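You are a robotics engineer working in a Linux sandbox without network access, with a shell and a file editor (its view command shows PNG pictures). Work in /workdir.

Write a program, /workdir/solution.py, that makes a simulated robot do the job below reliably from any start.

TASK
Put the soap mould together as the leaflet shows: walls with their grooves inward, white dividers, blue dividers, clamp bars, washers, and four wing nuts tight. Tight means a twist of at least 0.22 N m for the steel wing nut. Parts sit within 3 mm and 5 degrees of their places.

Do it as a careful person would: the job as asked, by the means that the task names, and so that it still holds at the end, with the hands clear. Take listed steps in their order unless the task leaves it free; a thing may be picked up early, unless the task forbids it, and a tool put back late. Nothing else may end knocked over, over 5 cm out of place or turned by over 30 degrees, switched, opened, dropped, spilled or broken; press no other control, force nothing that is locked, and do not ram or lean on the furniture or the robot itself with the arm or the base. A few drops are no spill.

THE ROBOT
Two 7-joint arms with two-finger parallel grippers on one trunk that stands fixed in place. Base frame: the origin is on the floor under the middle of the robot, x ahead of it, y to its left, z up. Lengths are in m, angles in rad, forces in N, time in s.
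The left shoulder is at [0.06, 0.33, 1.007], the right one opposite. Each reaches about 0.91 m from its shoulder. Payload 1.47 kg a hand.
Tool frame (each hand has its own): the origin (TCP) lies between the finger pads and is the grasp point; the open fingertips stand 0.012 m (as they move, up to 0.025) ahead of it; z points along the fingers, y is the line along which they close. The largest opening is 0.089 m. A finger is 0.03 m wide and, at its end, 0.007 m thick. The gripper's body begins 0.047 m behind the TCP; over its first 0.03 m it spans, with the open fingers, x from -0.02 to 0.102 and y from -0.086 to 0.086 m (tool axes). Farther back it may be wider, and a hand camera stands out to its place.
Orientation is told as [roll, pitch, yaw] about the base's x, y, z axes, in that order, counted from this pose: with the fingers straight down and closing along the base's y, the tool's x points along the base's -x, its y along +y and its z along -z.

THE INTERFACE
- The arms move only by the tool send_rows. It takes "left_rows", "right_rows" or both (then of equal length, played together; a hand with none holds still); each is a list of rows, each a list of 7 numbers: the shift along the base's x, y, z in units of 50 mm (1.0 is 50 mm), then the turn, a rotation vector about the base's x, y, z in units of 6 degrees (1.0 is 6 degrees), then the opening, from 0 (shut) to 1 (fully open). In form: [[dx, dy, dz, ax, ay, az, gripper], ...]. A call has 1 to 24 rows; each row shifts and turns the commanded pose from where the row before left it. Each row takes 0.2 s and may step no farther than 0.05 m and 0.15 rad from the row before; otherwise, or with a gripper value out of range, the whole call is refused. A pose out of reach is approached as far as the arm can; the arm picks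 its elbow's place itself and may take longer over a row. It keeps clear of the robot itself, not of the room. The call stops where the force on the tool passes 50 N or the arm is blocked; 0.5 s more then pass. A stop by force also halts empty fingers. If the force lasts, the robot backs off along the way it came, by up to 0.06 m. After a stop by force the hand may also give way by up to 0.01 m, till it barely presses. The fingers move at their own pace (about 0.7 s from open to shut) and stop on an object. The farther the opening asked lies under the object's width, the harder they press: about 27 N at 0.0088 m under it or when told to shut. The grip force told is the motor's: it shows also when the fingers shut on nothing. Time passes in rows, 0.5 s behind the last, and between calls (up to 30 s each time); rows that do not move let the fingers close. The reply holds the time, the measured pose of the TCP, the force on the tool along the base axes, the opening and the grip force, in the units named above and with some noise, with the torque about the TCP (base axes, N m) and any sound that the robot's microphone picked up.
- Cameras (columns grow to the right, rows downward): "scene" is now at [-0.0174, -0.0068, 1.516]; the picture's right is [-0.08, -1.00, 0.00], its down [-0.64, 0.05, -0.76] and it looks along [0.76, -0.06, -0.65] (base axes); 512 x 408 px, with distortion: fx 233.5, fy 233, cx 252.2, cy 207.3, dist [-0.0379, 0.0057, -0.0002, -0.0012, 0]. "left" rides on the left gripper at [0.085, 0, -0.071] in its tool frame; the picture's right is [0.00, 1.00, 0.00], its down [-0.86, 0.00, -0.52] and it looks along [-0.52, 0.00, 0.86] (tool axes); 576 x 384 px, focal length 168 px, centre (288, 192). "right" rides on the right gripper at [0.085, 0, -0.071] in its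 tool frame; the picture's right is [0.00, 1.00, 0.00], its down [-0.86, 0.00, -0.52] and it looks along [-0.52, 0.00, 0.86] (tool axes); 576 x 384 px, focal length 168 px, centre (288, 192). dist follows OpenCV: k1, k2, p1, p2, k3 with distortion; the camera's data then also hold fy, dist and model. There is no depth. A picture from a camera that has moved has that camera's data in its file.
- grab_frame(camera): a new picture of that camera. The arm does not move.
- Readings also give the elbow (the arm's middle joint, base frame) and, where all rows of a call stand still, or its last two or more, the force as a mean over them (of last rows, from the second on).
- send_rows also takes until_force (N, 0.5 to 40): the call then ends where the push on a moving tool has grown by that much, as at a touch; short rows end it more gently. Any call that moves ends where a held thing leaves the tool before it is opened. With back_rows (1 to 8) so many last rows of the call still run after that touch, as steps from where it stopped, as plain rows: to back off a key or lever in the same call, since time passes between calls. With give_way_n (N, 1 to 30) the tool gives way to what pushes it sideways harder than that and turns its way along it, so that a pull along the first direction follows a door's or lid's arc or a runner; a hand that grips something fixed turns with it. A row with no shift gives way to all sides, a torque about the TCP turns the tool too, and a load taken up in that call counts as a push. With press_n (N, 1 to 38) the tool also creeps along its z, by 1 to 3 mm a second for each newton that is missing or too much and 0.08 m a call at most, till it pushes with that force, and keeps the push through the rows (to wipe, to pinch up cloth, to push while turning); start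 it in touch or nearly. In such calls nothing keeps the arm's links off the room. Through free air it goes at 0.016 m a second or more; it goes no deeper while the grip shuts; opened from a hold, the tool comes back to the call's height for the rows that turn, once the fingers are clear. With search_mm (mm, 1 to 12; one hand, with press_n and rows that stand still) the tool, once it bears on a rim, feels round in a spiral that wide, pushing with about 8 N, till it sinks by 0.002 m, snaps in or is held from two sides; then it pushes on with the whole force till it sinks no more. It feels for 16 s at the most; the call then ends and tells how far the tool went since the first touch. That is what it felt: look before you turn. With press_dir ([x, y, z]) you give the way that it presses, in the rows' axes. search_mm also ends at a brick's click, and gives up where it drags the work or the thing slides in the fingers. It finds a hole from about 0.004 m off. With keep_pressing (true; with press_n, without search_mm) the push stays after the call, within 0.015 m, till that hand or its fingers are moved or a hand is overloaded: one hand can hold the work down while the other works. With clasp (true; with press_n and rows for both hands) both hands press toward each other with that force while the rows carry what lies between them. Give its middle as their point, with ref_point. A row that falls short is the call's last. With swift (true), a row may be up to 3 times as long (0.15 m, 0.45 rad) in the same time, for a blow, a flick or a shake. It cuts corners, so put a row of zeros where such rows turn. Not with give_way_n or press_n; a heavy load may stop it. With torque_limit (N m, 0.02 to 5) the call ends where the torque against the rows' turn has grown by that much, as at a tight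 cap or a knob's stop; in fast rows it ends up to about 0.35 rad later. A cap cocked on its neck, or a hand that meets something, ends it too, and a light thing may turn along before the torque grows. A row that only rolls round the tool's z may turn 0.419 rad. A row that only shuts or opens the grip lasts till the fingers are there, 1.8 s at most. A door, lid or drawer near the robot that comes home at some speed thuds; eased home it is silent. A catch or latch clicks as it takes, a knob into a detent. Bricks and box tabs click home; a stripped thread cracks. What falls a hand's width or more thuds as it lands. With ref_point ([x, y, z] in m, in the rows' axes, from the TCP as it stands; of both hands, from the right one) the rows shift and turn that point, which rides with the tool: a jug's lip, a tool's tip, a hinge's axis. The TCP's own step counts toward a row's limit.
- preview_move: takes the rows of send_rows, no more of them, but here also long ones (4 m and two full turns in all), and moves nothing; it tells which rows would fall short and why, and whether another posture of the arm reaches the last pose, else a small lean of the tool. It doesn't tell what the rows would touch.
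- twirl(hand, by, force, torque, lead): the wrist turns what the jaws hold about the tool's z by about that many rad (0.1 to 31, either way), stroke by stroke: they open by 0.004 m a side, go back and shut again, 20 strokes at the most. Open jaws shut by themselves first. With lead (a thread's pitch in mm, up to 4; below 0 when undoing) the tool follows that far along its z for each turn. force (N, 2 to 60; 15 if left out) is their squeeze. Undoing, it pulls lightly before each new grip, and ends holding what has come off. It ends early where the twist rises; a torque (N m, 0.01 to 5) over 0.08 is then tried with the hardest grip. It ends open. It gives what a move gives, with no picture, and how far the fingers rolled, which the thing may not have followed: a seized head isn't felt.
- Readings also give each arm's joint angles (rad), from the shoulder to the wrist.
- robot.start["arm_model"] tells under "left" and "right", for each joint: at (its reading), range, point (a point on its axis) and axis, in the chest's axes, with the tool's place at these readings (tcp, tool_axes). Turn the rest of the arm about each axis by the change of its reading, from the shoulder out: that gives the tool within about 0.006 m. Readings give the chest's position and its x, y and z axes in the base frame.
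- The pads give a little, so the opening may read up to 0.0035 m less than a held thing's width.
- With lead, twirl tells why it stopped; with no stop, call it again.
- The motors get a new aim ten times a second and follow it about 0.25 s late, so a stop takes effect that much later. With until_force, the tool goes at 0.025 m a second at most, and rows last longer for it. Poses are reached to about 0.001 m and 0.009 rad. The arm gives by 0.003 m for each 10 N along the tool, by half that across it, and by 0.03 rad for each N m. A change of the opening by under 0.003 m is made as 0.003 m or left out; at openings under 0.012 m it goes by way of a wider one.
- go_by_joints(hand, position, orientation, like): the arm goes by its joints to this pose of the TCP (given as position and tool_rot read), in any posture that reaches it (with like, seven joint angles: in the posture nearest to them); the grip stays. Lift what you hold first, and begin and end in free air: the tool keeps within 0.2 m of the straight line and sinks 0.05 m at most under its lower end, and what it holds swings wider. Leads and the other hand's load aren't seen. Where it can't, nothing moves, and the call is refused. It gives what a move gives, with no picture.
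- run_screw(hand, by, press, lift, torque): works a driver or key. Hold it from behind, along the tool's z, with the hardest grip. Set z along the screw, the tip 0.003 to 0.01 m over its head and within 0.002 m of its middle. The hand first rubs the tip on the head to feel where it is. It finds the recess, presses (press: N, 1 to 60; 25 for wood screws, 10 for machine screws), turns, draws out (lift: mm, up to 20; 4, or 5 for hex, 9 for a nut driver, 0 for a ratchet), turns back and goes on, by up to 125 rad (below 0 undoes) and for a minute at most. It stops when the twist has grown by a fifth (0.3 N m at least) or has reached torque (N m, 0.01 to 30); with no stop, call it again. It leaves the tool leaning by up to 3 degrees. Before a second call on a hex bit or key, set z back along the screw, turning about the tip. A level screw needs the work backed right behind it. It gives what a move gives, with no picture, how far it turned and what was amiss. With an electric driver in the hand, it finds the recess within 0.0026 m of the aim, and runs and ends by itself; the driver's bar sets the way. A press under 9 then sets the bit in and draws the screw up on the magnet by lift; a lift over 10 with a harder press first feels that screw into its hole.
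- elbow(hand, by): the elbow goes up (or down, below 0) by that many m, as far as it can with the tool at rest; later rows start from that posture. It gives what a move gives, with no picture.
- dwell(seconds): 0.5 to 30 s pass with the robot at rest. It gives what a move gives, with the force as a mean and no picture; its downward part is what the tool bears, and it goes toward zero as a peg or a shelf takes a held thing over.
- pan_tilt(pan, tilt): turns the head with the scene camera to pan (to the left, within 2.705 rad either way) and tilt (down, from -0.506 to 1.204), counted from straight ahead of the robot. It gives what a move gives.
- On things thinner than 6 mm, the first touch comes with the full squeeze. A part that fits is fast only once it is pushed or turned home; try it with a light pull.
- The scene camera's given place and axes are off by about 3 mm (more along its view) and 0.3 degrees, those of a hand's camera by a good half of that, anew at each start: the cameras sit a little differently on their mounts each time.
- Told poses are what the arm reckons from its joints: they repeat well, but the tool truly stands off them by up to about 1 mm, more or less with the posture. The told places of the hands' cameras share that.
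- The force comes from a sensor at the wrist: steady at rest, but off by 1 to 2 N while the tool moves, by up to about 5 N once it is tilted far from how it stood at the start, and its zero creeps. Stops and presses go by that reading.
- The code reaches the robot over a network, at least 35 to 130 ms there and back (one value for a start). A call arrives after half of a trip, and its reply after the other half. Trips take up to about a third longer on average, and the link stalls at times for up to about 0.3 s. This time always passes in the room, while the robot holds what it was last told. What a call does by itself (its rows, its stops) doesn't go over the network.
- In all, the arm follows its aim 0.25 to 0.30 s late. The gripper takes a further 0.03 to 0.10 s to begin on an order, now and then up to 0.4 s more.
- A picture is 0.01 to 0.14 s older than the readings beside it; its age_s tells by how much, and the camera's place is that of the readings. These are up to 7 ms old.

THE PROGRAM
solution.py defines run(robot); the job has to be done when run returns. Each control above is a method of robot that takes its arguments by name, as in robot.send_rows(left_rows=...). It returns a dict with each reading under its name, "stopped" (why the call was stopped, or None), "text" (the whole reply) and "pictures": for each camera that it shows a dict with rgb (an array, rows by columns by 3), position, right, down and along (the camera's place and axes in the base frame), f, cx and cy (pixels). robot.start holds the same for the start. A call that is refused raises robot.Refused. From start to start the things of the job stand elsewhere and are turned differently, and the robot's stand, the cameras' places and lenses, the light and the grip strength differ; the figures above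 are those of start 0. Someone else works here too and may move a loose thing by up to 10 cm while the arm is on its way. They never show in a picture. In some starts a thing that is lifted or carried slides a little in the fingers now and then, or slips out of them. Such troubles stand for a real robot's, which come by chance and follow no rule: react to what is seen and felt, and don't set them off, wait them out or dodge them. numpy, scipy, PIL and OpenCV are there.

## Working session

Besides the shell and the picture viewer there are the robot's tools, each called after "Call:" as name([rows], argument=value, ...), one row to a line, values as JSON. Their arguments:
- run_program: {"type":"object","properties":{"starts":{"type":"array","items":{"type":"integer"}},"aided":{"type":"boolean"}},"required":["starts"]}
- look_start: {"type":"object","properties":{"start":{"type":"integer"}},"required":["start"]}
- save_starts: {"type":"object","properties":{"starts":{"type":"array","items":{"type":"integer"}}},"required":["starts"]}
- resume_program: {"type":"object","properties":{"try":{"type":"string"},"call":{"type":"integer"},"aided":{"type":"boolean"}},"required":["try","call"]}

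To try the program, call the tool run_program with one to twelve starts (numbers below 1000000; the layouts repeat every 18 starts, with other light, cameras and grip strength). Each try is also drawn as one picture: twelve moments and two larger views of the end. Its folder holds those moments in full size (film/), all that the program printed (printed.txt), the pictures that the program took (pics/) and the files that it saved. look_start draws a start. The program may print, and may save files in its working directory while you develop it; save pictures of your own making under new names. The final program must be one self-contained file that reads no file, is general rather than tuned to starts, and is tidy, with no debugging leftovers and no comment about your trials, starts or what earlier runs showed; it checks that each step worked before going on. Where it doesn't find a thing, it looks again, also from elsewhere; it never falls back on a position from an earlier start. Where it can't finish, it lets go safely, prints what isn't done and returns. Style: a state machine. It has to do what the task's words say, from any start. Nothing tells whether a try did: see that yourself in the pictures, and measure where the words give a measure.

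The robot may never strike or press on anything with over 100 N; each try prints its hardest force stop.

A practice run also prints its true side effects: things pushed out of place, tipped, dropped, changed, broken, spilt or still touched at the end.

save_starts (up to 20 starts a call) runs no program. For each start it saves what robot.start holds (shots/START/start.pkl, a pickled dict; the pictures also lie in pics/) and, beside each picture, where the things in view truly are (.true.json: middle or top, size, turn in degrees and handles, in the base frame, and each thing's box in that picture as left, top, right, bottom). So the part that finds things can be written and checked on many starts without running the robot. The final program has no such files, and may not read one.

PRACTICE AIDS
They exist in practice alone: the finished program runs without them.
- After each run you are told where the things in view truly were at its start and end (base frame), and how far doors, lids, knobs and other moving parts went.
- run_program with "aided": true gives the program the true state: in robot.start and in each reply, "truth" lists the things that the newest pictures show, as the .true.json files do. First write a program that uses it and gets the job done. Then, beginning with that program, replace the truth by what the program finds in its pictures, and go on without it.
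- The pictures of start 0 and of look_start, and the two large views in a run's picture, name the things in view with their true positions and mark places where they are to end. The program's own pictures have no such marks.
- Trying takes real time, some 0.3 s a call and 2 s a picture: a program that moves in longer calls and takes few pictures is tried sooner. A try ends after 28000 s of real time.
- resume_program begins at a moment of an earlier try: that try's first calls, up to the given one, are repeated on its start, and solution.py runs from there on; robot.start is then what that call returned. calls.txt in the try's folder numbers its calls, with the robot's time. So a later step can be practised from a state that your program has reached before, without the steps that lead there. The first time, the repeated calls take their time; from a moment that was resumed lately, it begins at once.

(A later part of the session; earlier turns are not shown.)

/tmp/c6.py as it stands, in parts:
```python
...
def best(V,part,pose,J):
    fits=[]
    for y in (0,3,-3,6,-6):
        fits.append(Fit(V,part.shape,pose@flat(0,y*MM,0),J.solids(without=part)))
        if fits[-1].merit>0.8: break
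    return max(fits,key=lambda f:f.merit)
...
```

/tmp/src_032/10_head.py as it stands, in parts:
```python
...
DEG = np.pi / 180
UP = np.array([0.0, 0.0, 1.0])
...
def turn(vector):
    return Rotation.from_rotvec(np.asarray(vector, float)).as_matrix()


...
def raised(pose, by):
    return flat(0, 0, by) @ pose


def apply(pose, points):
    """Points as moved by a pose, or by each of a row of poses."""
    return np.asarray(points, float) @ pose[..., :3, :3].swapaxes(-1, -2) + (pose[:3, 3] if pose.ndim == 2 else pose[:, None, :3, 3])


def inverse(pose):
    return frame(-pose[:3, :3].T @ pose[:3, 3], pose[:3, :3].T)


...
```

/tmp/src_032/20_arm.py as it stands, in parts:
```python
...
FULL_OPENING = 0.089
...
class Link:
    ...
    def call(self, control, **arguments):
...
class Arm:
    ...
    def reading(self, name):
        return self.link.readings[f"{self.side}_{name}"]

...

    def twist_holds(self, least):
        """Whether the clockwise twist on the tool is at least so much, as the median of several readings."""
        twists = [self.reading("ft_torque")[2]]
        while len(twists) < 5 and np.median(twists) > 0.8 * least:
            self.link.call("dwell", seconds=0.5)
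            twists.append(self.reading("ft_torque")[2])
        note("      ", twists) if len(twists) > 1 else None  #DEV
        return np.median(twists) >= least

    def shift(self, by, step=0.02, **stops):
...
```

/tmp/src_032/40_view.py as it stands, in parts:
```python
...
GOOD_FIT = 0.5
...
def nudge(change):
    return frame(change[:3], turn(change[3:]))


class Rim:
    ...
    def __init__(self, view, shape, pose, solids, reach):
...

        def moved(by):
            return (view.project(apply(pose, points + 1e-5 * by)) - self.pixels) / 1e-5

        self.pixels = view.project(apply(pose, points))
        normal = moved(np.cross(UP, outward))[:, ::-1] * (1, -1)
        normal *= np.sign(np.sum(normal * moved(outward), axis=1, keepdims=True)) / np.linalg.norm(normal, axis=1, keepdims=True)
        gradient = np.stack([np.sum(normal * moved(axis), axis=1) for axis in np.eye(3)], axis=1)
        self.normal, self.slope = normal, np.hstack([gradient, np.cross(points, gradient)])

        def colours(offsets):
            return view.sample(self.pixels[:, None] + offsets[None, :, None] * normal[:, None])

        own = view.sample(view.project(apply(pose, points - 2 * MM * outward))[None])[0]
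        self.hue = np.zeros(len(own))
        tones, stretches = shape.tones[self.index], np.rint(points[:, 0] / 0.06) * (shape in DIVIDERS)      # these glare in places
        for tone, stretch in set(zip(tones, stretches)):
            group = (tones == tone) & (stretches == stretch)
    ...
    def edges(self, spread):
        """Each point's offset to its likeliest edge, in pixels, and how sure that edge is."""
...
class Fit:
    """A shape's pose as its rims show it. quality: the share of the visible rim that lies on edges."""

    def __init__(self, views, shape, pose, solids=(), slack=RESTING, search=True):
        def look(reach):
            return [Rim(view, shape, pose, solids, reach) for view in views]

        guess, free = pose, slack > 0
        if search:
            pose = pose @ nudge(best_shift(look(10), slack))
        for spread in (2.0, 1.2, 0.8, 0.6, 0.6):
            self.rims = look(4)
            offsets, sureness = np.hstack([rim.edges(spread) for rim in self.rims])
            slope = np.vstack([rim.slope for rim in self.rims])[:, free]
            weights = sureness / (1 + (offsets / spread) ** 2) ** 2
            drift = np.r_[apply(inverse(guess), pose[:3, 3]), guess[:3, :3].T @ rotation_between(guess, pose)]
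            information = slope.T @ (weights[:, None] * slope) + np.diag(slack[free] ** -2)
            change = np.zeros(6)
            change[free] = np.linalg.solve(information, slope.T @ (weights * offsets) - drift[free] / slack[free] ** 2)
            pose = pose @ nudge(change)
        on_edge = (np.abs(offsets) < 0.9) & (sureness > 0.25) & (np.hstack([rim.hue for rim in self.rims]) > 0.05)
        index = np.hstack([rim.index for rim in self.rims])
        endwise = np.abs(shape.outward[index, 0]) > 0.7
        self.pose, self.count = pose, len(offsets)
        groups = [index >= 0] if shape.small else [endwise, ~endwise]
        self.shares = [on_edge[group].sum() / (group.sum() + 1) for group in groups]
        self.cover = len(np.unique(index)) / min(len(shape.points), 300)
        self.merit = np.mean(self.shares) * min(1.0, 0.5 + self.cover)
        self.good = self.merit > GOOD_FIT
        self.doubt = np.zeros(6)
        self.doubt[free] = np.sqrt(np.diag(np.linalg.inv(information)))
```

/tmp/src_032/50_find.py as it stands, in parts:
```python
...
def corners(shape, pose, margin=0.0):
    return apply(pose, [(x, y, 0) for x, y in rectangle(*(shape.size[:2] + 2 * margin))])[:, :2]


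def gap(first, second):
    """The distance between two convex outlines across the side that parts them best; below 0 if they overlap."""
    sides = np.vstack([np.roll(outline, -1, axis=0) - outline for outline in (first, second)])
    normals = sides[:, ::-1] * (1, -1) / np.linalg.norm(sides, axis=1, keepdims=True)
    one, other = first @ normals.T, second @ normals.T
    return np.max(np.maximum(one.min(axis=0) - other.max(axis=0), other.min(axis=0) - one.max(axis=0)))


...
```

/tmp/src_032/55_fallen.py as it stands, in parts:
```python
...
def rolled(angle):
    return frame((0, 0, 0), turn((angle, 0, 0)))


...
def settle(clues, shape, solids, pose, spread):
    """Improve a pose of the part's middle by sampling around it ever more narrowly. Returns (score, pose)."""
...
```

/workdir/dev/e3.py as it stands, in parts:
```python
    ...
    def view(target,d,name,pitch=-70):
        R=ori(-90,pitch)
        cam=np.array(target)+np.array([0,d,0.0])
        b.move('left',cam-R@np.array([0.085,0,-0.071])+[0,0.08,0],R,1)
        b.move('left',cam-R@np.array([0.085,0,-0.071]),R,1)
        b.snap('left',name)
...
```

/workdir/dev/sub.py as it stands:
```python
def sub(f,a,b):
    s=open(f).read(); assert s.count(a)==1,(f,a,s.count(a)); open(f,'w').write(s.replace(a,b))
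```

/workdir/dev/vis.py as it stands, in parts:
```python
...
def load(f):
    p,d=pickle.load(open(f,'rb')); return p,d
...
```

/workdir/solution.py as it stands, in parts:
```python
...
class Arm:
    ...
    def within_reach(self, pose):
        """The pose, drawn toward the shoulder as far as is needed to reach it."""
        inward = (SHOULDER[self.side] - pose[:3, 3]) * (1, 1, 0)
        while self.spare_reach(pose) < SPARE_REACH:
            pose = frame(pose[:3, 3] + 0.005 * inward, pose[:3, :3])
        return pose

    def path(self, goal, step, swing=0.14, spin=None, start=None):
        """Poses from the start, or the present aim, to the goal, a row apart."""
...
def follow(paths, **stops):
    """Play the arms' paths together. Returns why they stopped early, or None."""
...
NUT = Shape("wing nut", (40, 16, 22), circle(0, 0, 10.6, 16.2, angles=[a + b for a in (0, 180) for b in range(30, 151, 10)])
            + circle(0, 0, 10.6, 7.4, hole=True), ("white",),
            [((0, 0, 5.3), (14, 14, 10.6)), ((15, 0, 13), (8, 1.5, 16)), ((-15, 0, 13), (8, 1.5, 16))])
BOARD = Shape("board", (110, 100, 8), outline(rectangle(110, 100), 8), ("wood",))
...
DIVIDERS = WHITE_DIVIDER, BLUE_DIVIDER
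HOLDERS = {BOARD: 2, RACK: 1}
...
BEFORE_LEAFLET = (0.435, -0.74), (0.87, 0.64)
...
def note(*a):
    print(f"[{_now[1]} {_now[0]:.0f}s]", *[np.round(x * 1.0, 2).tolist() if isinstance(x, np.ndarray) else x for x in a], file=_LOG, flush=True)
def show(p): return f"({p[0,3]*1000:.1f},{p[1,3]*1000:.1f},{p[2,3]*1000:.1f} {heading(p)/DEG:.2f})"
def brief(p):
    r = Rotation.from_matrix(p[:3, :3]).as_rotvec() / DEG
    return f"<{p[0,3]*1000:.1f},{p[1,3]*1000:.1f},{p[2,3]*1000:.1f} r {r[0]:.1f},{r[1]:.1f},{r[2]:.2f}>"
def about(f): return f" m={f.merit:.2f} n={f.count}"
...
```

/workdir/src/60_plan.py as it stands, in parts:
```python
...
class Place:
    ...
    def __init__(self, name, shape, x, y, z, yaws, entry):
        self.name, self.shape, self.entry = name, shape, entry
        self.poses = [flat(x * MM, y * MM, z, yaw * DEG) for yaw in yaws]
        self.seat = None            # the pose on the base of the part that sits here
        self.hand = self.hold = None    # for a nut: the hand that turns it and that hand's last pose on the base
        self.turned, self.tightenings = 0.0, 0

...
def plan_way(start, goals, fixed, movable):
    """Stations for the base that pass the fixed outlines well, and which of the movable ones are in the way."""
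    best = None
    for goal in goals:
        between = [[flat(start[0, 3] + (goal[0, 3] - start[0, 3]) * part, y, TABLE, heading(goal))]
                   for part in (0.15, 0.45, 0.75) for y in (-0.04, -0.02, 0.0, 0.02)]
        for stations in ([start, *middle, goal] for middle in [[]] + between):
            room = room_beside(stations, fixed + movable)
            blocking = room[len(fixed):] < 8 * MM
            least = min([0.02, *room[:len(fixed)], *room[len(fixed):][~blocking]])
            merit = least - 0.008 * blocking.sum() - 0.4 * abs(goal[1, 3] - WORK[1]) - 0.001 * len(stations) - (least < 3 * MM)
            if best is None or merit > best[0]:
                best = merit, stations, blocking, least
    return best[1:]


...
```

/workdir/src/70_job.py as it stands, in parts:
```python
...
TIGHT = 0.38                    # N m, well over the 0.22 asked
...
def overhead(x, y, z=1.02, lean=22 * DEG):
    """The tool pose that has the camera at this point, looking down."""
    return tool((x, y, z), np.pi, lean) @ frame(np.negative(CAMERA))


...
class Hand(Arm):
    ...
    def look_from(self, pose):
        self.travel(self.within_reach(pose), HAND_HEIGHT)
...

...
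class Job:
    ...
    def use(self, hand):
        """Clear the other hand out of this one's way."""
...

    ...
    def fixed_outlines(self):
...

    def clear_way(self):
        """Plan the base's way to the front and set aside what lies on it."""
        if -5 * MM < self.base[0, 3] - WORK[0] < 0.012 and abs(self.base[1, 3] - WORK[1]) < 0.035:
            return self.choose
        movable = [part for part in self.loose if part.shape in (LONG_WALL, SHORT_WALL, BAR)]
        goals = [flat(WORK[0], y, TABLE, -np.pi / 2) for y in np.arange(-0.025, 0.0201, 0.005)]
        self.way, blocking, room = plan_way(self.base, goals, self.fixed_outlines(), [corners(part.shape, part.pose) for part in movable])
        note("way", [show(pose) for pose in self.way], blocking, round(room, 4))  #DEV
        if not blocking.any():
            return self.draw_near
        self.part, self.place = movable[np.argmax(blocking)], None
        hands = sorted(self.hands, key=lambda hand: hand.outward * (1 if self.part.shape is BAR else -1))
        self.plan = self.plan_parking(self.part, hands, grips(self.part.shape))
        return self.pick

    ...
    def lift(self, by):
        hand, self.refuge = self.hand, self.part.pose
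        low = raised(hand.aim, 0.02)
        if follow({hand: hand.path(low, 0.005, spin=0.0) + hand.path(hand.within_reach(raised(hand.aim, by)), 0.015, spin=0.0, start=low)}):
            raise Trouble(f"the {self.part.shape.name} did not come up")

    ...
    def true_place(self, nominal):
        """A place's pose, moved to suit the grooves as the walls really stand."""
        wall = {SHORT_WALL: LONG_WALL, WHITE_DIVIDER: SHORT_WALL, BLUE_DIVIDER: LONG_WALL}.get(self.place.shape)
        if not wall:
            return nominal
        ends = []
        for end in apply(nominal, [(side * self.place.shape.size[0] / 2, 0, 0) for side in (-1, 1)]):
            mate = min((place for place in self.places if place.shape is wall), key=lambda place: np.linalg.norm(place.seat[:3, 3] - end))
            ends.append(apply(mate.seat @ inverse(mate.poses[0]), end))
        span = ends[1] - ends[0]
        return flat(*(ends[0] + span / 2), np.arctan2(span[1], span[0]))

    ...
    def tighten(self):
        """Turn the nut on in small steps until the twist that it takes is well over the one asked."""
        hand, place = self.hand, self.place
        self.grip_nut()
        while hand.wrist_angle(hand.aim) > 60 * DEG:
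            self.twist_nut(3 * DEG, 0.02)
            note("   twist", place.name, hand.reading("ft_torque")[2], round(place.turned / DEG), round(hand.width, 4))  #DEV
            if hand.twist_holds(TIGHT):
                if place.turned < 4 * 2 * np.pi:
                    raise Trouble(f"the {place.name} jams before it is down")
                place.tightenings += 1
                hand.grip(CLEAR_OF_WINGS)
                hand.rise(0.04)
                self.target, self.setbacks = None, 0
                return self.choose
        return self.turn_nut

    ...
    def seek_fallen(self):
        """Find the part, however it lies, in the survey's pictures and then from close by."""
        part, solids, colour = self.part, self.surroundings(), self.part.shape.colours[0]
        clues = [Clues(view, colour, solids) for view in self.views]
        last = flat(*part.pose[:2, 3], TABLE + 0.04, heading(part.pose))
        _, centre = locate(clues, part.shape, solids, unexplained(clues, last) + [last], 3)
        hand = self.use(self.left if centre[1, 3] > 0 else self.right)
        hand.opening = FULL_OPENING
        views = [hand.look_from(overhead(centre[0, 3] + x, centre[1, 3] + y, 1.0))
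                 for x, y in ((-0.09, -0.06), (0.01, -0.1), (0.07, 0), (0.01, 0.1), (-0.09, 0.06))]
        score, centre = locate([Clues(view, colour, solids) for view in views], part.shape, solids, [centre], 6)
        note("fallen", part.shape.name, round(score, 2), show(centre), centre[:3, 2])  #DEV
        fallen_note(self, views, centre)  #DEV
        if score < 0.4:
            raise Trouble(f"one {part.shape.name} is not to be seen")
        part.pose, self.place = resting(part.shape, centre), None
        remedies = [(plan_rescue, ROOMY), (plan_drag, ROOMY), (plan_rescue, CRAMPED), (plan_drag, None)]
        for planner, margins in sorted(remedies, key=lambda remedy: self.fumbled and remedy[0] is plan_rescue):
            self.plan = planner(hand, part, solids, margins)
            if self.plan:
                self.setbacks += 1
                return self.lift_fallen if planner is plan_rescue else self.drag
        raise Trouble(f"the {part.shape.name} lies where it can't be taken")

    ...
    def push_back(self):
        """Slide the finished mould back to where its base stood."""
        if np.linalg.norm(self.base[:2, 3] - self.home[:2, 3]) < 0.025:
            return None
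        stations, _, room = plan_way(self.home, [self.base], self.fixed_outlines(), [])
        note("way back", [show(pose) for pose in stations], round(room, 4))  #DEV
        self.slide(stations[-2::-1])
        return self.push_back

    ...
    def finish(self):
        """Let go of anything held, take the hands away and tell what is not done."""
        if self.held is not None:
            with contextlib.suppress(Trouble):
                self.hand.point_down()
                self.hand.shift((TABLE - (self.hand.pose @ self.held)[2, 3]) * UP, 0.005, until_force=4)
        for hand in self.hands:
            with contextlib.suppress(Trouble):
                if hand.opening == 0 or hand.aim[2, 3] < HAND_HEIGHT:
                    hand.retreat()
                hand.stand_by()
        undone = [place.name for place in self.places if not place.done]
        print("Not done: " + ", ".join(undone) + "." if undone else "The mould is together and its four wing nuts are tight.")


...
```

```bash
cd /workdir; W=170 ./lg 033_start72 2000 | grep -n -E "DROP|TROUBLE|pick|set down|fallen|thud|Sound|sound" | tail -50 | cut -c1-190
```

```text
112:[309 641s] pick white divider (554.3,92.6,922.8 127.90) left grip <35.0,0.0,49.0 r 0.0,180.0,0.00> to (503.7,-21.0,759.6 89.24) 23.9 0.017
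123:[333 682s] pick blue divider (699.8,-441.2,748.0 160.05) right grip <0.0,0.0,49.0 r 0.0,180.0,0.00> to (528.1,-21.3,759.6 179.30) 1.5 0.017
132:[352 712s] pick blue divider (713.1,-403.5,748.0 160.25) right grip <0.0,0.0,49.0 r 0.0,180.0,0.00> to (528.9,25.9,759.6 179.36) 1.8 0.017
136:[359 725s] DROP left blue divider row 10 of 20 (609.9,-162.2,913.5 -9.08)
137:[360 728s]    heard: thud
138:[360 728s] TROUBLE dropped on purpose
147:[397 800s] fallen blue divider 1.44 (684.5,-179.0,743.4 -155.88) [-0.41, 0.91, 0.0]
152:[405 834s] pick blue divider (557.9,95.6,923.3 128.11) left grip <48.0,0.0,49.0 r 0.0,180.0,0.00> to (529.2,26.6,759.6 179.37) 31.0 0.017
163:[430 875s] pick blue divider (727.0,-365.9,748.0 160.09) right grip <0.0,0.0,49.0 r 0.0,180.0,0.00> to (528.6,-69.5,759.6 179.38) 1.6 0.017
172:[449 903s] pick clamp bar (581.2,-591.1,740.0 90.23) right grip <0.0,0.0,28.0 r 0.0,180.0,0.00> to (529.4,96.2,804.6 179.40) 3.7 0.045
176:[456 916s] DROP left clamp bar row 11 of 27 (560.7,-321.6,892.4 -54.83)
177:[457 920s] TROUBLE dropped on purpose
186:[494 991s] fallen clamp bar 0.96 (567.6,-341.7,758.6 112.74) [-0.29, -0.18, 0.94]
191:[502 1027s]   set down touch@13 <-0.1,-0.5,3.1 r -0.0,0.1,-0.04> [-0.1, 0.4, 0.2]
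197:[530 1063s] pick clamp bar (582.2,-590.5,740.0 89.86) right grip <0.0,0.0,28.0 r 0.0,180.0,0.00> to (529.8,96.7,804.6 179.33) 3.7 0.045
206:[549 1117s] pick clamp bar (500.8,-490.0,740.0 89.91) right grip <0.0,0.0,28.0 r 0.0,180.0,0.00> to (527.1,-140.4,804.6 179.40) 3.2 0.045
210:[556 1130s] DROP right clamp bar row 4 of 16 (504.7,-431.7,893.1 -75.17)
211:[557 1133s]    heard: thud, thud
212:[557 1133s] TROUBLE dropped on purpose
222:[596 1208s] fallen clamp bar 0.02 (561.8,-82.7,776.7 89.82) [-1.0, 0.0, 0.06]
224:[596 1208s] TROUBLE one clamp bar is not to be seen
233:[633 1292s] fallen clamp bar -0.03 (530.2,-190.4,782.1 99.80) [-0.98, -0.12, -0.18]
235:[633 1292s] TROUBLE one clamp bar is not to be seen
243:[663 1371s] TROUBLE the right arm stopped on its way: out of reach
252:[700 1446s] fallen clamp bar 0.1 (305.4,-116.1,788.0 89.85) [0.31, -0.0, -0.95]
254:[700 1446s] TROUBLE one clamp bar is not to be seen
264:[739 1533s] fallen clamp bar -0.04 (562.1,-132.2,778.1 88.06) [-0.99, 0.03, 0.12]
266:[739 1533s] TROUBLE one clamp bar is not to be seen
275:[776 1614s] fallen clamp bar -0.03 (530.9,-216.9,795.7 96.23) [-0.9, 0.09, -0.43]
277:[776 1614s] TROUBLE one clamp bar is not to be seen
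287:[815 1702s] fallen clamp bar -0.03 (561.7,-129.8,782.7 87.36) [-0.99, 0.04, 0.12]
289:[815 1702s] TROUBLE one clamp bar is not to be seen
298:[852 1786s] fallen clamp bar 0.01 (561.6,-82.8,775.1 89.72) [-1.0, 0.0, 0.05]
300:[852 1786s] TROUBLE one clamp bar is not to be seen
310:[891 1869s] fallen clamp bar 0.02 (561.4,-82.6,775.6 89.56) [-1.0, 0.01, 0.06]
312:[891 1869s] TROUBLE one clamp bar is not to be seen
322:[931 1957s] fallen clamp bar 0.08 (566.0,40.5,777.1 89.38) [0.91, -0.01, 0.4]
324:[931 1957s] TROUBLE one clamp bar is not to be seen
333:[968 2038s] fallen clamp bar -0.04 (561.5,-131.3,777.2 87.56) [-1.0, 0.04, 0.09]
335:[968 2038s] TROUBLE one clamp bar is not to be seen
344:[1005 2123s] fallen clamp bar -0.03 (549.9,-191.2,774.1 82.33) [-0.99, 0.12, 0.08]
346:[1005 2123s] TROUBLE one clamp bar is not to be seen
356:[1044 2206s] fallen clamp bar 0.09 (429.2,-29.2,809.8 89.45) [-0.89, 0.0, 0.46]
358:[1044 2206s] TROUBLE one clamp bar is not to be seen
367:[1081 2288s] fallen clamp bar -0.04 (537.2,-213.1,787.5 94.38) [-0.95, 0.03, -0.31]
369:[1081 2288s] TROUBLE one clamp bar is not to be seen
379:[1120 2373s] fallen clamp bar 0.02 (561.9,-82.6,775.8 89.62) [-1.0, 0.01, 0.07]
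381:[1120 2373s] TROUBLE one clamp bar is not to be seen
390:[1157 2458s] fallen clamp bar 0.01 (561.8,-82.7,776.3 89.96) [-1.0, -0.0, 0.08]
392:[1157 2458s] TROUBLE one clamp bar is not to be seen
```

```bash
cd /workdir && python - <<'E'
exec(open('dev/sub.py').read())
sub('src/40_view.py','''        self.doubt = np.zeros(6)
        self.doubt[free] = np.sqrt(np.diag(np.linalg.inv(information)))
''','')
sub('src/40_view.py','''        self.pose, self.count = pose, len(offsets)
        groups = [index >= 0] if shape.small else [endwise, ~endwise]
        self.shares = [on_edge[group].sum() / (group.sum() + 1) for group in groups]
        self.cover = len(np.unique(index)) / min(len(shape.points), 300)
        self.merit = np.mean(self.shares) * min(1.0, 0.5 + self.cover)
''','''        groups = [index >= 0] if shape.small else [endwise, ~endwise]
        cover = len(np.unique(index)) / min(len(shape.points), 300)
        self.pose, self.shares = pose, [on_edge[group].sum() / (group.sum() + 1) for group in groups]
        self.count, self.cover = len(offsets), cover  #DEV
        self.merit = np.mean(self.shares) * min(1.0, 0.5 + cover)
''')
sub('src/40_view.py',"quality: the share of the visible rim that lies on edges.","merit: about the share of the visible rim that lies on edges.")
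sub('src/20_arm.py','''    def twist_holds(self, least):
        """Whether the clockwise twist on the tool is at least so much, as the median of several readings."""
        twists = [self.reading("ft_torque")[2]]
        while len(twists) < 5 and np.median(twists) > 0.8 * least:
            self.link.call("dwell", seconds=0.5)
            twists.append(self.reading("ft_torque")[2])
        note("      ", twists) if len(twists) > 1 else None  #DEV
        return np.median(twists) >= least
''','''    def twist(self, sought):
        """The clockwise twist on the tool; near the one sought, as the median of several readings."""
        twists = [self.reading("ft_torque")[2]]
        while len(twists) < 5 and np.median(twists) > 0.8 * sought:
            self.link.call("dwell", seconds=0.5)
            twists.append(self.reading("ft_torque")[2])
        note("      ", twists) if len(twists) > 1 else None  #DEV
        return np.median(twists)
''')
sub('src/70_job.py','''            if hand.twist_holds(TIGHT):
''','''            place.twist = hand.twist(TIGHT)
            if place.twist >= TIGHT:
''')
sub('src/60_plan.py',"self.turned, self.tightenings = 0.0, 0","self.turned, self.twist, self.tightenings = 0.0, 0.0, 0")
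sub('src/70_job.py','''        print("Not done: " + ", ".join(undone) + "." if undone else "The mould is together and its four wing nuts are tight.")
''','''        twists = ", ".join(f"{place.twist:.2f}" for place in self.places if place.shape is NUT)
        print(f"Not done: {', '.join(undone)}." if undone else f"The mould is together; its wing nuts took {twists} N m.")
''')
sub('src/70_job.py','''        hand = self.use(self.left if centre[1, 3] > 0 else self.right)
        hand.opening = FULL_OPENING
        views = [hand.look_from(overhead(centre[0, 3] + x, centre[1, 3] + y, 1.0))
                 for x, y in ((-0.09, -0.06), (0.01, -0.1), (0.07, 0), (0.01, 0.1), (-0.09, 0.06))]
''','''        spot = np.clip(centre[:2, 3], *BEFORE_LEAFLET)
        hand = self.use(self.left if spot[1] > 0 else self.right)
        hand.opening = FULL_OPENING
        views = [hand.look_from(overhead(*(spot + aside), 1.0))
                 for aside in ((-0.09, -0.06), (0.01, -0.1), (0.07, 0), (0.01, 0.1), (-0.09, 0.06))]
''')
E
python build.py final; head -12 solution.py; python -m pyflakes solution.py 2>&1 | head; python - <<'E'
import ast,re,collections
s=open('/workdir/solution.py').read(); t=ast.parse(s)
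names=collections.Counter(re.findall(r'[A-Za-z_]\w*',s))
for n in ast.walk(t):
    if isinstance(n,(ast.FunctionDef,ast.ClassDef)) and names[n.name]<2: print('unused def',n.name)
    if isinstance(n,ast.Name) and isinstance(n.ctx,ast.Store) and names[n.id]<2: print('unused',n.id)
    if isinstance(n,ast.Attribute) and isinstance(n.ctx,ast.Store) and len(re.findall(r'\.'+n.attr+r'\b',s))<2: print('unused attr',n.attr)
print(max(map(len,s.splitlines())), sum(len(l)>140 for l in s.splitlines()))
print([w for w in ('note(','show(','brief(','about(','open(','pickle','truth','DEV') if w in s])
E
head -5 runs/031_start73/calls.txt
```

```text
1793 lines
import contextlib
import itertools

import cv2
import numpy as np
from scipy import ndimage
from scipy.optimize import linear_sum_assignment
from scipy.spatial.transform import Rotation

MM = 0.001
DEG = np.pi / 180
UP = np.array([0.0, 0.0, 1.0])
python3.13: No module named pyflakes
unused attr normal
152 6
[]
1 1.6 s send_rows
2 7.1 s send_rows
3 12.6 s send_rows
4 14.1 s send_rows
5 14.2 s grab_frame
```

```bash
cd /workdir && awk 'length>136{print FILENAME": "FNR": "$0}' src/*.py | grep -v '#DEV'; grep -n "\.normal" dev/*.py /tmp/*.py | head -3
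```

```text
src/50_find.py: 92:         if fit.merit > (0.15 if shape in HOLDERS else GOOD_FIT) and all(gap(corners(shape, fit.pose), corners(*solid)) > -overlap for solid in taken):
src/55_fallen.py: 54:         rays = np.dstack([(np.indices(view.clear.shape)[::-1].transpose(1, 2, 0) - view.centre) / view.focal, np.ones(view.clear.shape)])
src/55_fallen.py: 74:         tensor *= view.clear * np.where(cv2.morphologyEx(faces, cv2.MORPH_GRADIENT, np.ones((4, 4))), 0.3, 1) / (np.abs(tensor) + 150 ** 2)
src/55_fallen.py: 136:         pose, scatter = pose @ nudge(best.mean(axis=0)), 0.25 * scatter + 0.75 * np.cov(best.T) + 0.5 * np.outer(*[best.mean(axis=0)] * 2)
src/55_fallen.py: 143:     tries = [settle(clues, shape, solids, guess @ rolled(roll), spread) for guess in guesses for roll in np.arange(rolls) * np.pi / rolls]
src/60_plan.py: 138:     return [(shape, pose) for shape, pose in solids if np.linalg.norm(pose[:2, 3] - point[:2]) < radius + np.linalg.norm(shape.size[:2]) / 2]
src/60_plan.py: 146:         offsets = [offset for offset in np.arange(-0.13, 0.131, 0.01) if abs(offset) < length / 2 - margins[0][2] and (not roll or abs(offset) > 0.025)]
src/60_plan.py: 197:     ways = [(turn(UP * aside * DEG) @ way * (1, 1, way[2] > 0), part.pose) for way in (centre[:3, 0], -centre[:3, 0]) for aside in (0, 12, -12)]
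src/70_job.py: 276:         return any(np.all(np.abs(apply(inverse(part.pose), pose[:3, 3])[:2]) < BOARD.size[:2] / 2) for part in self.loose if part.shape is BOARD)
src/70_job.py: 279:         return [corners(part.shape, part.pose, 0.01 * (part.shape in DIVIDERS)) for part in self.loose if part.shape in (*HOLDERS, *DIVIDERS)]
src/70_job.py: 287:         self.way, blocking, room = plan_way(self.base, goals, self.fixed_outlines(), [corners(part.shape, part.pose) for part in movable])
src/70_job.py: 419:         if follow({hand: hand.path(low, 0.005, spin=0.0) + hand.path(hand.within_reach(raised(hand.aim, by)), 0.015, spin=0.0, start=low)}):
src/70_job.py: 466:             mate = min((place for place in self.places if place.shape is wall), key=lambda place: np.linalg.norm(place.seat[:3, 3] - end))
```

```bash
cd /workdir && python - <<'E'
exec(open('dev/sub.py').read())
sub('src/40_view.py',"        self.normal, self.slope = normal, np.hstack([gradient, np.cross(points, gradient)])\n","        self.slope = np.hstack([gradient, np.cross(points, gradient)])\n        self.normal = normal  #DEV\n")
sub('src/50_find.py','''        if fit.merit > (0.15 if shape in HOLDERS else GOOD_FIT) and all(gap(corners(shape, fit.pose), corners(*solid)) > -overlap for solid in taken):
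''','''        free = all(gap(corners(shape, fit.pose), corners(*solid)) > -overlap for solid in taken)
        if free and fit.merit > (0.15 if shape in HOLDERS else GOOD_FIT):
''')
sub('src/55_fallen.py','''        rays = np.dstack([(np.indices(view.clear.shape)[::-1].transpose(1, 2, 0) - view.centre) / view.focal, np.ones(view.clear.shape)])
''','''        pixels = np.indices(view.clear.shape)[::-1].transpose(1, 2, 0)
        rays = np.dstack([(pixels - view.centre) / view.focal, np.ones(view.clear.shape)])
''')
sub('src/55_fallen.py','''        tensor *= view.clear * np.where(cv2.morphologyEx(faces, cv2.MORPH_GRADIENT, np.ones((4, 4))), 0.3, 1) / (np.abs(tensor) + 150 ** 2)
''','''        known_edges = cv2.morphologyEx(faces, cv2.MORPH_GRADIENT, np.ones((4, 4)))
        tensor *= view.clear * np.where(known_edges, 0.3, 1) / (np.abs(tensor) + 150 ** 2)
''')
sub('src/55_fallen.py','''        pose, scatter = pose @ nudge(best.mean(axis=0)), 0.25 * scatter + 0.75 * np.cov(best.T) + 0.5 * np.outer(*[best.mean(axis=0)] * 2)
''','''        step = best.mean(axis=0)
        pose, scatter = pose @ nudge(step), 0.25 * scatter + 0.75 * np.cov(best.T) + 0.5 * np.outer(step, step)
''')
sub('src/55_fallen.py','''    tries = [settle(clues, shape, solids, guess @ rolled(roll), spread) for guess in guesses for roll in np.arange(rolls) * np.pi / rolls]
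''','''    tries = [settle(clues, shape, solids, guess @ rolled(roll), spread)
             for guess in guesses for roll in np.arange(rolls) * np.pi / rolls]
''')
sub('src/60_plan.py','''    return [(shape, pose) for shape, pose in solids if np.linalg.norm(pose[:2, 3] - point[:2]) < radius + np.linalg.norm(shape.size[:2]) / 2]
''','''    return [(shape, pose) for shape, pose in solids
            if np.linalg.norm(pose[:2, 3] - point[:2]) < radius + np.linalg.norm(shape.size[:2]) / 2]
''')
sub('src/60_plan.py','''        offsets = [offset for offset in np.arange(-0.13, 0.131, 0.01) if abs(offset) < length / 2 - margins[0][2] and (not roll or abs(offset) > 0.025)]
''','''        offsets = [offset for offset in np.arange(-0.13, 0.131, 0.01)
                   if abs(offset) < length / 2 - margins[0][2] and (not roll or abs(offset) > 0.025)]
''')
sub('src/60_plan.py','''    ways = [(turn(UP * aside * DEG) @ way * (1, 1, way[2] > 0), part.pose) for way in (centre[:3, 0], -centre[:3, 0]) for aside in (0, 12, -12)]
''','''    ways = [(turn(UP * aside * DEG) @ way * (1, 1, way[2] > 0), part.pose)
            for way in (centre[:3, 0], -centre[:3, 0]) for aside in (0, 12, -12)]
''')
sub('src/70_job.py','''        return any(np.all(np.abs(apply(inverse(part.pose), pose[:3, 3])[:2]) < BOARD.size[:2] / 2) for part in self.loose if part.shape is BOARD)
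''','''        return any(np.all(np.abs(apply(inverse(part.pose), pose[:3, 3])[:2]) < BOARD.size[:2] / 2)
                   for part in self.loose if part.shape is BOARD)
''')
sub('src/70_job.py','''        return [corners(part.shape, part.pose, 0.01 * (part.shape in DIVIDERS)) for part in self.loose if part.shape in (*HOLDERS, *DIVIDERS)]
''','''        return [corners(part.shape, part.pose, 0.01 * (part.shape in DIVIDERS))
                for part in self.loose if part.shape in (*HOLDERS, *DIVIDERS)]
''')
sub('src/70_job.py','''        self.way, blocking, room = plan_way(self.base, goals, self.fixed_outlines(), [corners(part.shape, part.pose) for part in movable])
''','''        outlines = [corners(part.shape, part.pose) for part in movable]
        self.way, blocking = plan_way(self.base, goals, self.fixed_outlines(), outlines)
''')
sub('src/70_job.py',"blocking, round(room, 4))  #DEV","blocking)  #DEV")
sub('src/70_job.py',"stations, _, room = plan_way(self.home","stations, _ = plan_way(self.home")
sub('src/70_job.py',"[show(pose) for pose in stations], round(room, 4))  #DEV","[show(pose) for pose in stations])  #DEV")
sub('src/60_plan.py',"best = merit, stations, blocking, least\n","best = merit, stations, blocking\n")
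sub('src/70_job.py','''        low = raised(hand.aim, 0.02)
        if follow({hand: hand.path(low, 0.005, spin=0.0) + hand.path(hand.within_reach(raised(hand.aim, by)), 0.015, spin=0.0, start=low)}):
''','''        low, high = raised(hand.aim, 0.02), hand.within_reach(raised(hand.aim, by))
        if follow({hand: hand.path(low, 0.005, spin=0.0) + hand.path(high, 0.015, spin=0.0, start=low)}):
''')
sub('src/70_job.py','''        ends = []
        for end in apply(nominal,''','''        ends, walls = [], [place for place in self.places if place.shape is wall]
        for end in apply(nominal,''')
sub('src/70_job.py',"mate = min((place for place in self.places if place.shape is wall), key=","mate = min(walls, key=")
s=open('src/10_head.py').read()
doc='''"""Puts the soap mould together as the leaflet shows.

The hand cameras find the parts by fitting their outlines to the pictures. Both hands draw the base within reach, the
parts go on in the leaflet's order, the wing nuts are turned tight, and the mould is slid back to where its base stood.
The state machine is the class Job, at the end of the file.
"""
'''
open('src/10_head.py','w').write(doc+s)
E
python build.py dev && OMP_NUM_THREADS=1 python /tmp/l2.py 033_start83 2>&1 | tail -5; python build.py final; cp solution.py /tmp/final_a.py; md5sum solution.py
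```

```text
1929 lines
Traceback (most recent call last):
  File "/tmp/l2.py", line 25, in <module>
    run,call=a.split(':'); run=glob.glob('runs/'+run+'*')[0]
    ^^^^^^^^
ValueError: not enough values to unpack (expected 2, got 1)
1810 lines
74dbf488c73be0212685d96b3767b6f0  solution.py
```

```bash
cd /workdir && cat dev/tools.py | head -8; C=$(python -c "
import pickle;print(list(pickle.load(open('runs/033_start83/fallen.pkl','rb')))[0])"); OMP_NUM_THREADS=1 python /tmp/l2.py 033_start83:$C 2>&1 | tail -5; md5sum solution.py
```

```text
import glob,pickle,json,os,sys
_src=''.join(open(f).read() for f in sorted(glob.glob('/workdir/src/*.py')))
exec(compile(_src,'src','exec'),globals())
np.set_printoptions(precision=2,suppress=True,linewidth=180)
SH={'mould base':'BASE','long mould wall':'LONG_WALL','short mould wall':'SHORT_WALL','long white divider':'WHITE_DIVIDER','short blue divider':'BLUE_DIVIDER','clamp bar':'BAR','thick washer':'WASHER'}
def truth(start):
    T={}
    for f in glob.glob(f'/workdir/shots/{start%18}/pics/*.true.json'):
   ways [0.67, 0.51, 0.67, 0.51]
033_start83:326 rough 0.67 (489.1,-25.0,786.3 yaw -89.79 tilt 90.97) ([0.1, -3.0, 0.3], 'tilt', 90, 91, 'yaw', 91.0, -90) 0.9 20.2
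   tries [0.74, 0.74, 0.73, 0.7, 0.53, 0.53]
   ways [0.74, 0.53, 0.74, 0.53]
033_start83:326 white divider 0.74 ([0.0, 0.3, 0.4], 'tilt', 90, 88, 'yaw', 91.0, -90) 32.6
74dbf488c73be0212685d96b3767b6f0  solution.py
```

Call:
run_program(starts=[84,85,86,87], aided=false)

```text
start 84: the program ran to its end; ended at 2282 s after 1222 calls; force stops 0; side effects: none; picture: runs/034_start84/film.png
truly, at the start (base frame, m): mould base middle [0.735, -0.038, 0.789], turned -90.0 degrees; long mould wall middle [0.666, 0.164, 0.762], turned 176.0 degrees; short mould wall middle [0.78, 0.278, 0.762], turned 170.0 degrees; clamp bar middle [0.499, -0.057, 0.747], turned -106.0 degrees; long mould wall middle [0.645, 0.225, 0.762], turned 179.0 degrees; short mould wall middle [0.78, 0.35, 0.762], turned -158.0 degrees; clamp bar middle [0.587, -0.018, 0.747], turned -92.0 degrees; long white divider middle [0.776, -0.267, 0.775], turned -15.0 degrees; long white divider middle [0.765, -0.306, 0.775], turned -15.0 degrees; short blue divider middle [0.755, -0.344, 0.775], turned -15.0 degrees; short blue divider middle [0.744, -0.383, 0.775], turned -15.0 degrees; short blue divider middle [0.734, -0.421, 0.775], turned -15.0 degrees; thick washer middle [0.542, 0.338, 0.752], turned -90.0 degrees; thick washer middle [0.6, 0.338, 0.752], turned -90.0 degrees; thick washer middle [0.543, 0.278, 0.752], turned -90.0 degrees; thick washer middle [0.601, 0.278, 0.752], turned -90.0 degrees
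truly, at the end (base frame, m): mould base middle [0.53, -0.01, 0.789], turned -91.0 degrees; long mould wall middle [0.45, -0.009, 0.782], turned -91.0 degrees; short mould wall middle [0.528, -0.111, 0.782], turned -1.0 degrees; clamp bar middle [0.532, 0.107, 0.812], turned 179.0 degrees; long mould wall middle [0.611, -0.012, 0.782], turned 89.0 degrees; short mould wall middle [0.532, 0.089, 0.782], turned -1.0 degrees; clamp bar middle [0.529, -0.128, 0.812], turned 180.0 degrees; long white divider middle [0.554, -0.011, 0.787], turned 89.0 degrees; long white divider middle [0.507, -0.01, 0.787], turned 89.0 degrees; short blue divider middle [0.53, -0.058, 0.787], turned -1.0 degrees; short blue divider middle [0.532, 0.038, 0.787], turned -1.0 degrees; short blue divider middle [0.53, -0.011, 0.787], turned -1.0 degrees; thick washer middle [0.611, 0.107, 0.824], turned -99.0 degrees; thick washer middle [0.609, -0.128, 0.824], turned -122.0 degrees; thick washer middle [0.452, 0.109, 0.824], turned -120.0 degrees; thick washer middle [0.449, -0.127, 0.824], turned -150.0 degrees
Setback: the short wall did not come up.
Setback: the left arm stopped on its way: stopped in row 17 (left hand): the held thing left the tool; the commanded pose is now the measured one.
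Setback: the right arm stopped on its way: stopped in row 4 (right hand): the held thing left the tool; the commanded pose is now the measured one.
Setback: no wing nut is to be seen.
Setback: no wing nut is to be seen.
Setback: no wing nut is to be seen.
Setback: no wing nut is to be seen.
Setback: no wing nut is to be seen.
Setback: no wing nut is to be seen.
Setback: no wing nut is to be seen.
Setback: no wing nut is to be seen.
Setback: no wing nut is to be seen.
Setback: no wing nut is to be seen.
Setback: no wing nut is to be seen.
Setback: no wing nut is to be seen.
Setback: no wing nut is to be seen.
Setback: no wing nut is to be seen.
Setback: no wing nut is to be seen.
Setback: no wing nut is to be seen.
Not done: far right wing nut, far left wing nut, near right wing nut, near left wing nut.

start 85: the program ran to its end; ended at 1599 s after 837 calls; force stops 0; side effects: none; picture: runs/034_start85/film.png
truly, at the start (base frame, m): mould base middle [0.732, -0.069, 0.789], turned -88.0 degrees; long mould wall middle [0.718, 0.146, 0.762], turned -175.0 degrees; short mould wall middle [0.792, 0.279, 0.762], turned 170.0 degrees; clamp bar middle [0.505, -0.118, 0.747], turned -97.0 degrees; long mould wall middle [0.729, 0.216, 0.762], turned 175.0 degrees; short mould wall middle [0.817, 0.354, 0.762], turned 175.0 degrees; clamp bar middle [0.569, -0.093, 0.747], turned -88.0 degrees; long white divider middle [0.773, -0.283, 0.775], turned -18.0 degrees; long white divider middle [0.76, -0.321, 0.775], turned -18.0 degrees; short blue divider middle [0.748, -0.36, 0.775], turned -18.0 degrees; short blue divider middle [0.736, -0.398, 0.775], turned -18.0 degrees; short blue divider middle [0.724, -0.436, 0.775], turned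 -18.0 degrees; thick washer middle [0.578, 0.392, 0.752], turned -96.0 degrees; thick washer middle [0.636, 0.386, 0.752], turned -96.0 degrees; thick washer middle [0.572, 0.332, 0.752], turned -96.0 degrees; thick washer middle [0.63, 0.326, 0.752], turned -96.0 degrees
truly, at the end (base frame, m): mould base middle [0.729, -0.067, 0.789], turned -88.0 degrees; long mould wall middle [0.648, -0.069, 0.782], turned -88.0 degrees; short mould wall middle [0.732, -0.167, 0.783], turned 2.0 degrees; clamp bar middle [0.733, -0.185, 0.812], turned -178.0 degrees; long mould wall middle [0.809, -0.065, 0.782], turned 92.0 degrees; short mould wall middle [0.727, 0.033, 0.782], turned -178.0 degrees; clamp bar middle [0.725, 0.051, 0.812], turned -178.0 degrees; long white divider middle [0.753, -0.066, 0.787], turned 92.0 degrees; long white divider middle [0.705, -0.067, 0.787], turned 92.0 degrees; short blue divider middle [0.73, -0.114, 0.787], turned 2.0 degrees; short blue divider middle [0.728, -0.019, 0.787], turned 2.0 degrees; short blue divider middle [0.729, -0.066, 0.787], turned 2.0 degrees; thick washer middle [0.645, 0.049, 0.824], turned -125.0 degrees; thick washer middle [0.652, -0.187, 0.824], turned -155.0 degrees; thick washer middle [0.806, 0.053, 0.824], turned -127.0 degrees; thick washer middle [0.812, -0.183, 0.824], turned -125.0 degrees
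The mould is together; its wing nuts took 0.38, 0.54, 0.43, 0.51 N m.

start 86: the program ran to its end; ended at 1599 s after 844 calls; force stops 0; side effects: none; picture: runs/034_start86/film.png
truly, at the start (base frame, m): mould base middle [0.746, -0.031, 0.789], turned -88.0 degrees; long mould wall middle [0.689, 0.165, 0.762], turned 176.0 degrees; short mould wall middle [0.725, 0.275, 0.762], turned -174.0 degrees; clamp bar middle [0.498, -0.099, 0.747], turned -106.0 degrees; long mould wall middle [0.719, 0.22, 0.762], turned -179.0 degrees; short mould wall middle [0.854, 0.347, 0.762], turned -158.0 degrees; clamp bar middle [0.596, -0.051, 0.747], turned -88.0 degrees; long white divider middle [0.746, -0.238, 0.775], turned 3.0 degrees; long white divider middle [0.748, -0.278, 0.775], turned 3.0 degrees; short blue divider middle [0.749, -0.318, 0.775], turned 3.0 degrees; short blue divider middle [0.751, -0.358, 0.775], turned 3.0 degrees; short blue divider middle [0.753, -0.398, 0.775], turned 3.0 degrees; thick washer middle [0.528, 0.362, 0.752], turned -66.0 degrees; thick washer middle [0.581, 0.385, 0.752], turned -66.0 degrees; thick washer middle [0.553, 0.307, 0.752], turned -66.0 degrees; thick washer middle [0.606, 0.331, 0.752], turned -66.0 degrees
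truly, at the end (base frame, m): mould base middle [0.744, -0.03, 0.789], turned -87.0 degrees; long mould wall middle [0.664, -0.033, 0.782], turned -87.0 degrees; short mould wall middle [0.748, -0.129, 0.783], turned 3.0 degrees; clamp bar middle [0.749, -0.148, 0.812], turned -177.0 degrees; long mould wall middle [0.824, -0.025, 0.782], turned 93.0 degrees; short mould wall middle [0.739, 0.071, 0.782], turned -177.0 degrees; clamp bar middle [0.739, 0.088, 0.812], turned -177.0 degrees; long white divider middle [0.72, -0.03, 0.787], turned 93.0 degrees; long white divider middle [0.768, -0.028, 0.787], turned 93.0 degrees; short blue divider middle [0.744, -0.029, 0.787], turned 3.0 degrees; short blue divider middle [0.742, 0.019, 0.787], turned 3.0 degrees; short blue divider middle [0.746, -0.077, 0.787], turned 3.0 degrees; thick washer middle [0.67, -0.151, 0.824], turned -124.0 degrees; thick washer middle [0.659, 0.084, 0.824], turned -94.0 degrees; thick washer middle [0.818, 0.092, 0.824], turned -93.0 degrees; thick washer middle [0.83, -0.144, 0.824], turned -95.0 degrees
Setback: the blue divider did not come up.
The mould is together; its wing nuts took 0.49, 0.50, 0.39, 0.39 N m.

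start 87: the program ran to its end; ended at 1798 s after 905 calls; force stops 0; side effects: none; picture: runs/034_start87/film.png
truly, at the start (base frame, m): mould base middle [0.769, -0.064, 0.789], turned -90.0 degrees; long mould wall middle [0.689, 0.163, 0.762], turned -174.0 degrees; short mould wall middle [0.813, 0.28, 0.762], turned -178.0 degrees; clamp bar middle [0.482, -0.024, 0.747], turned -81.0 degrees; long mould wall middle [0.664, 0.218, 0.762], turned 178.0 degrees; short mould wall middle [0.802, 0.346, 0.762], turned 171.0 degrees; clamp bar middle [0.619, -0.146, 0.747], turned -89.0 degrees; long white divider middle [0.773, -0.298, 0.775], turned -20.0 degrees; long white divider middle [0.76, -0.335, 0.775], turned -20.0 degrees; short blue divider middle [0.746, -0.373, 0.775], turned -20.0 degrees; short blue divider middle [0.732, -0.41, 0.775], turned -20.0 degrees; short blue divider middle [0.718, -0.448, 0.775], turned -20.0 degrees; thick washer middle [0.563, 0.366, 0.752], turned -104.0 degrees; thick washer middle [0.62, 0.352, 0.752], turned -104.0 degrees; thick washer middle [0.549, 0.308, 0.752], turned -104.0 degrees; thick washer middle [0.606, 0.294, 0.752], turned -104.0 degrees
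truly, at the end (base frame, m): mould base middle [0.766, -0.062, 0.789], turned -90.0 degrees; long mould wall middle [0.685, -0.062, 0.782], turned -90.0 degrees; short mould wall middle [0.765, 0.038, 0.782], turned -180.0 degrees; clamp bar middle [0.766, -0.18, 0.812], turned 180.0 degrees; long mould wall middle [0.846, -0.062, 0.782], turned 90.0 degrees; short mould wall middle [0.766, -0.162, 0.782], turned 0.0 degrees; clamp bar middle [0.765, 0.056, 0.812], turned 180.0 degrees; long white divider middle [0.789, -0.062, 0.787], turned 90.0 degrees; long white divider middle [0.741, -0.062, 0.787], turned 90.0 degrees; short blue divider middle [0.765, -0.11, 0.787], turned 0.0 degrees; short blue divider middle [0.765, -0.014, 0.787], turned 0.0 degrees; short blue divider middle [0.766, -0.062, 0.787], turned 0.0 degrees; thick washer middle [0.686, 0.055, 0.824], turned -137.0 degrees; thick washer middle [0.846, -0.181, 0.824], turned -135.0 degrees; thick washer middle [0.845, 0.055, 0.824], turned -136.0 degrees; thick washer middle [0.686, -0.18, 0.824], turned -172.0 degrees
Setback: the clamp bar is not where it was.
The mould is together; its wing nuts took 0.42, 0.47, 0.44, 0.42 N m.
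```

```bash
cd /workdir; cat runs/034_start84/printed.txt | head -8; ls runs/034_start84/pics | wc -l; ls runs/034_start84/pics | grep png | tr '\n' ' ' | cut -c1-4000
```

```text
Setback: the short wall did not come up.
Setback: the left arm stopped on its way: stopped in row 17 (left hand): the held thing left the tool; the commanded pose is now the measured one.
Setback: the right arm stopped on its way: stopped in row 4 (right hand): the held thing left the tool; the commanded pose is now the measured one.
Setback: no wing nut is to be seen.
Setback: no wing nut is to be seen.
Setback: no wing nut is to be seen.
Setback: no wing nut is to be seen.
Setback: no wing nut is to be seen.
718
000_left.png 000_right.png 000_scene.png 007_left.png 008_right.png 010_left.png 011_right.png 014_left.png 015_right.png 017_left.png 018_right.png 022_left.png 024_left.png 031_right.png 033_right.png 040_left.png 042_left.png 045_left.png 047_left.png 051_right.png 054_right.png 057_right.png 059_right.png 062_right.png 064_right.png 075_right.png 079_right.png 081_right.png 092_right.png 096_left.png 099_left.png 1006_left.png 1007_right.png 1009_left.png 100_right.png 1010_right.png 1012_left.png 1013_right.png 1015_left.png 1016_right.png 1019_left.png 1021_left.png 1024_right.png 1026_right.png 1035_left.png 1036_right.png 1038_left.png 1039_right.png 1041_left.png 1042_right.png 1044_left.png 1045_right.png 1048_left.png 1050_left.png 1053_right.png 1055_right.png 1063_left.png 1064_right.png 1066_left.png 1067_right.png 1069_left.png 1070_right.png 1072_left.png 1073_right.png 1076_left.png 1078_left.png 1081_right.png 1083_right.png 1092_left.png 1093_right.png 1095_left.png 1096_right.png 1098_left.png 1099_right.png 1101_left.png 1102_right.png 1105_left.png 1107_left.png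 1110_right.png 1112_right.png 111_left.png 1120_left.png 1121_right.png 1123_left.png 1124_right.png 1126_left.png 1127_right.png 1129_left.png 1130_right.png 1133_left.png 1135_left.png 1138_right.png 113_left.png 1140_right.png 1149_left.png 1150_right.png 1152_left.png 1153_right.png 1155_left.png 1156_right.png 1158_left.png 1159_right.png 1162_left.png 1164_left.png 1167_right.png 1169_right.png 116_left.png 1177_left.png 1178_right.png 1180_left.png 1181_right.png 1183_left.png 1184_right.png 1186_left.png 1187_right.png 1190_left.png 1192_left.png 1195_right.png 1197_right.png 1206_left.png 1207_right.png 1209_left.png 1210_right.png 1212_left.png 1213_right.png 1215_left.png 1216_right.png 1219_left.png 121_left.png 1221_left.png 1224_right.png 1226_right.png 1233_left.png 1234_right.png 1236_left.png 1237_right.png 1239_left.png 1240_right.png 1242_left.png 1243_right.png 1247_left.png 1249_left.png 1252_right.png 1254_right.png 1263_left.png 1264_right.png 1266_left.png 1267_right.png 1269_left.png 1270_right.png 1272_left.png 1273_right.png 1276_left.png 1278_left.png 1281_right.png 1283_right.png 129_left.png 131_left.png 134_left.png 136_left.png 141_left.png 149_left.png 151_left.png 154_left.png 156_left.png 163_left.png 171_left.png 173_left.png 175_left.png 177_left.png 188_left.png 189_right.png 191_left.png 192_right.png 194_left.png 195_right.png 197_left.png 198_right.png 202_left.png 204_left.png 209_right.png 211_right.png 217_left.png 219_left.png 230_left.png 231_right.png 233_left.png 234_right.png 236_left.png 237_right.png 239_left.png 240_right.png 243_left.png 245_left.png 251_right.png 253_right.png 259_left.png 261_left.png 263_left.png 265_left.png 267_left.png 279_right.png 281_right.png 292_right.png 296_left.png 297_right.png 299_left.png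 300_right.png 302_left.png 303_right.png 305_left.png 306_right.png 309_left.png 311_left.png 314_right.png 316_right.png 319_right.png 321_right.png 326_right.png 332_right.png 334_right.png 338_right.png 341_right.png 346_right.png 352_right.png 354_right.png 356_right.png 358_right.png 364_right.png 370_right.png 372_right.png 374_right.png 376_right.png 382_right.png 391_right.png 393_right.png 395_right.png 397_right.png 402_right.png 410_right.png 412_right.png 414_right.png 416_right.png 421_right.png 428_right.png 430_right.png 433_right.png 435_right.png 441_right.png 447_right.png 449_right.png 451_right.png 453_right.png 458_right.png 465_right.png 467_right.png 472_left.png 474_left.png 479_left.png 492_left.png 494_left.png 496_left.png 498_left.png 503_left.png 509_left.png 511_left.png 513_left.png 515_left.png 520_left.png 527_left.png 529_left.png 531_left.png 533_left.png 538_left.png 550_left.png 552_left.png 555_right.png 557_right.png 564_right.png 644_right.png 646_right.png 653_right.png 738_right.png 740_right.png 746_right.png 822_right.png 824_right.pn
```

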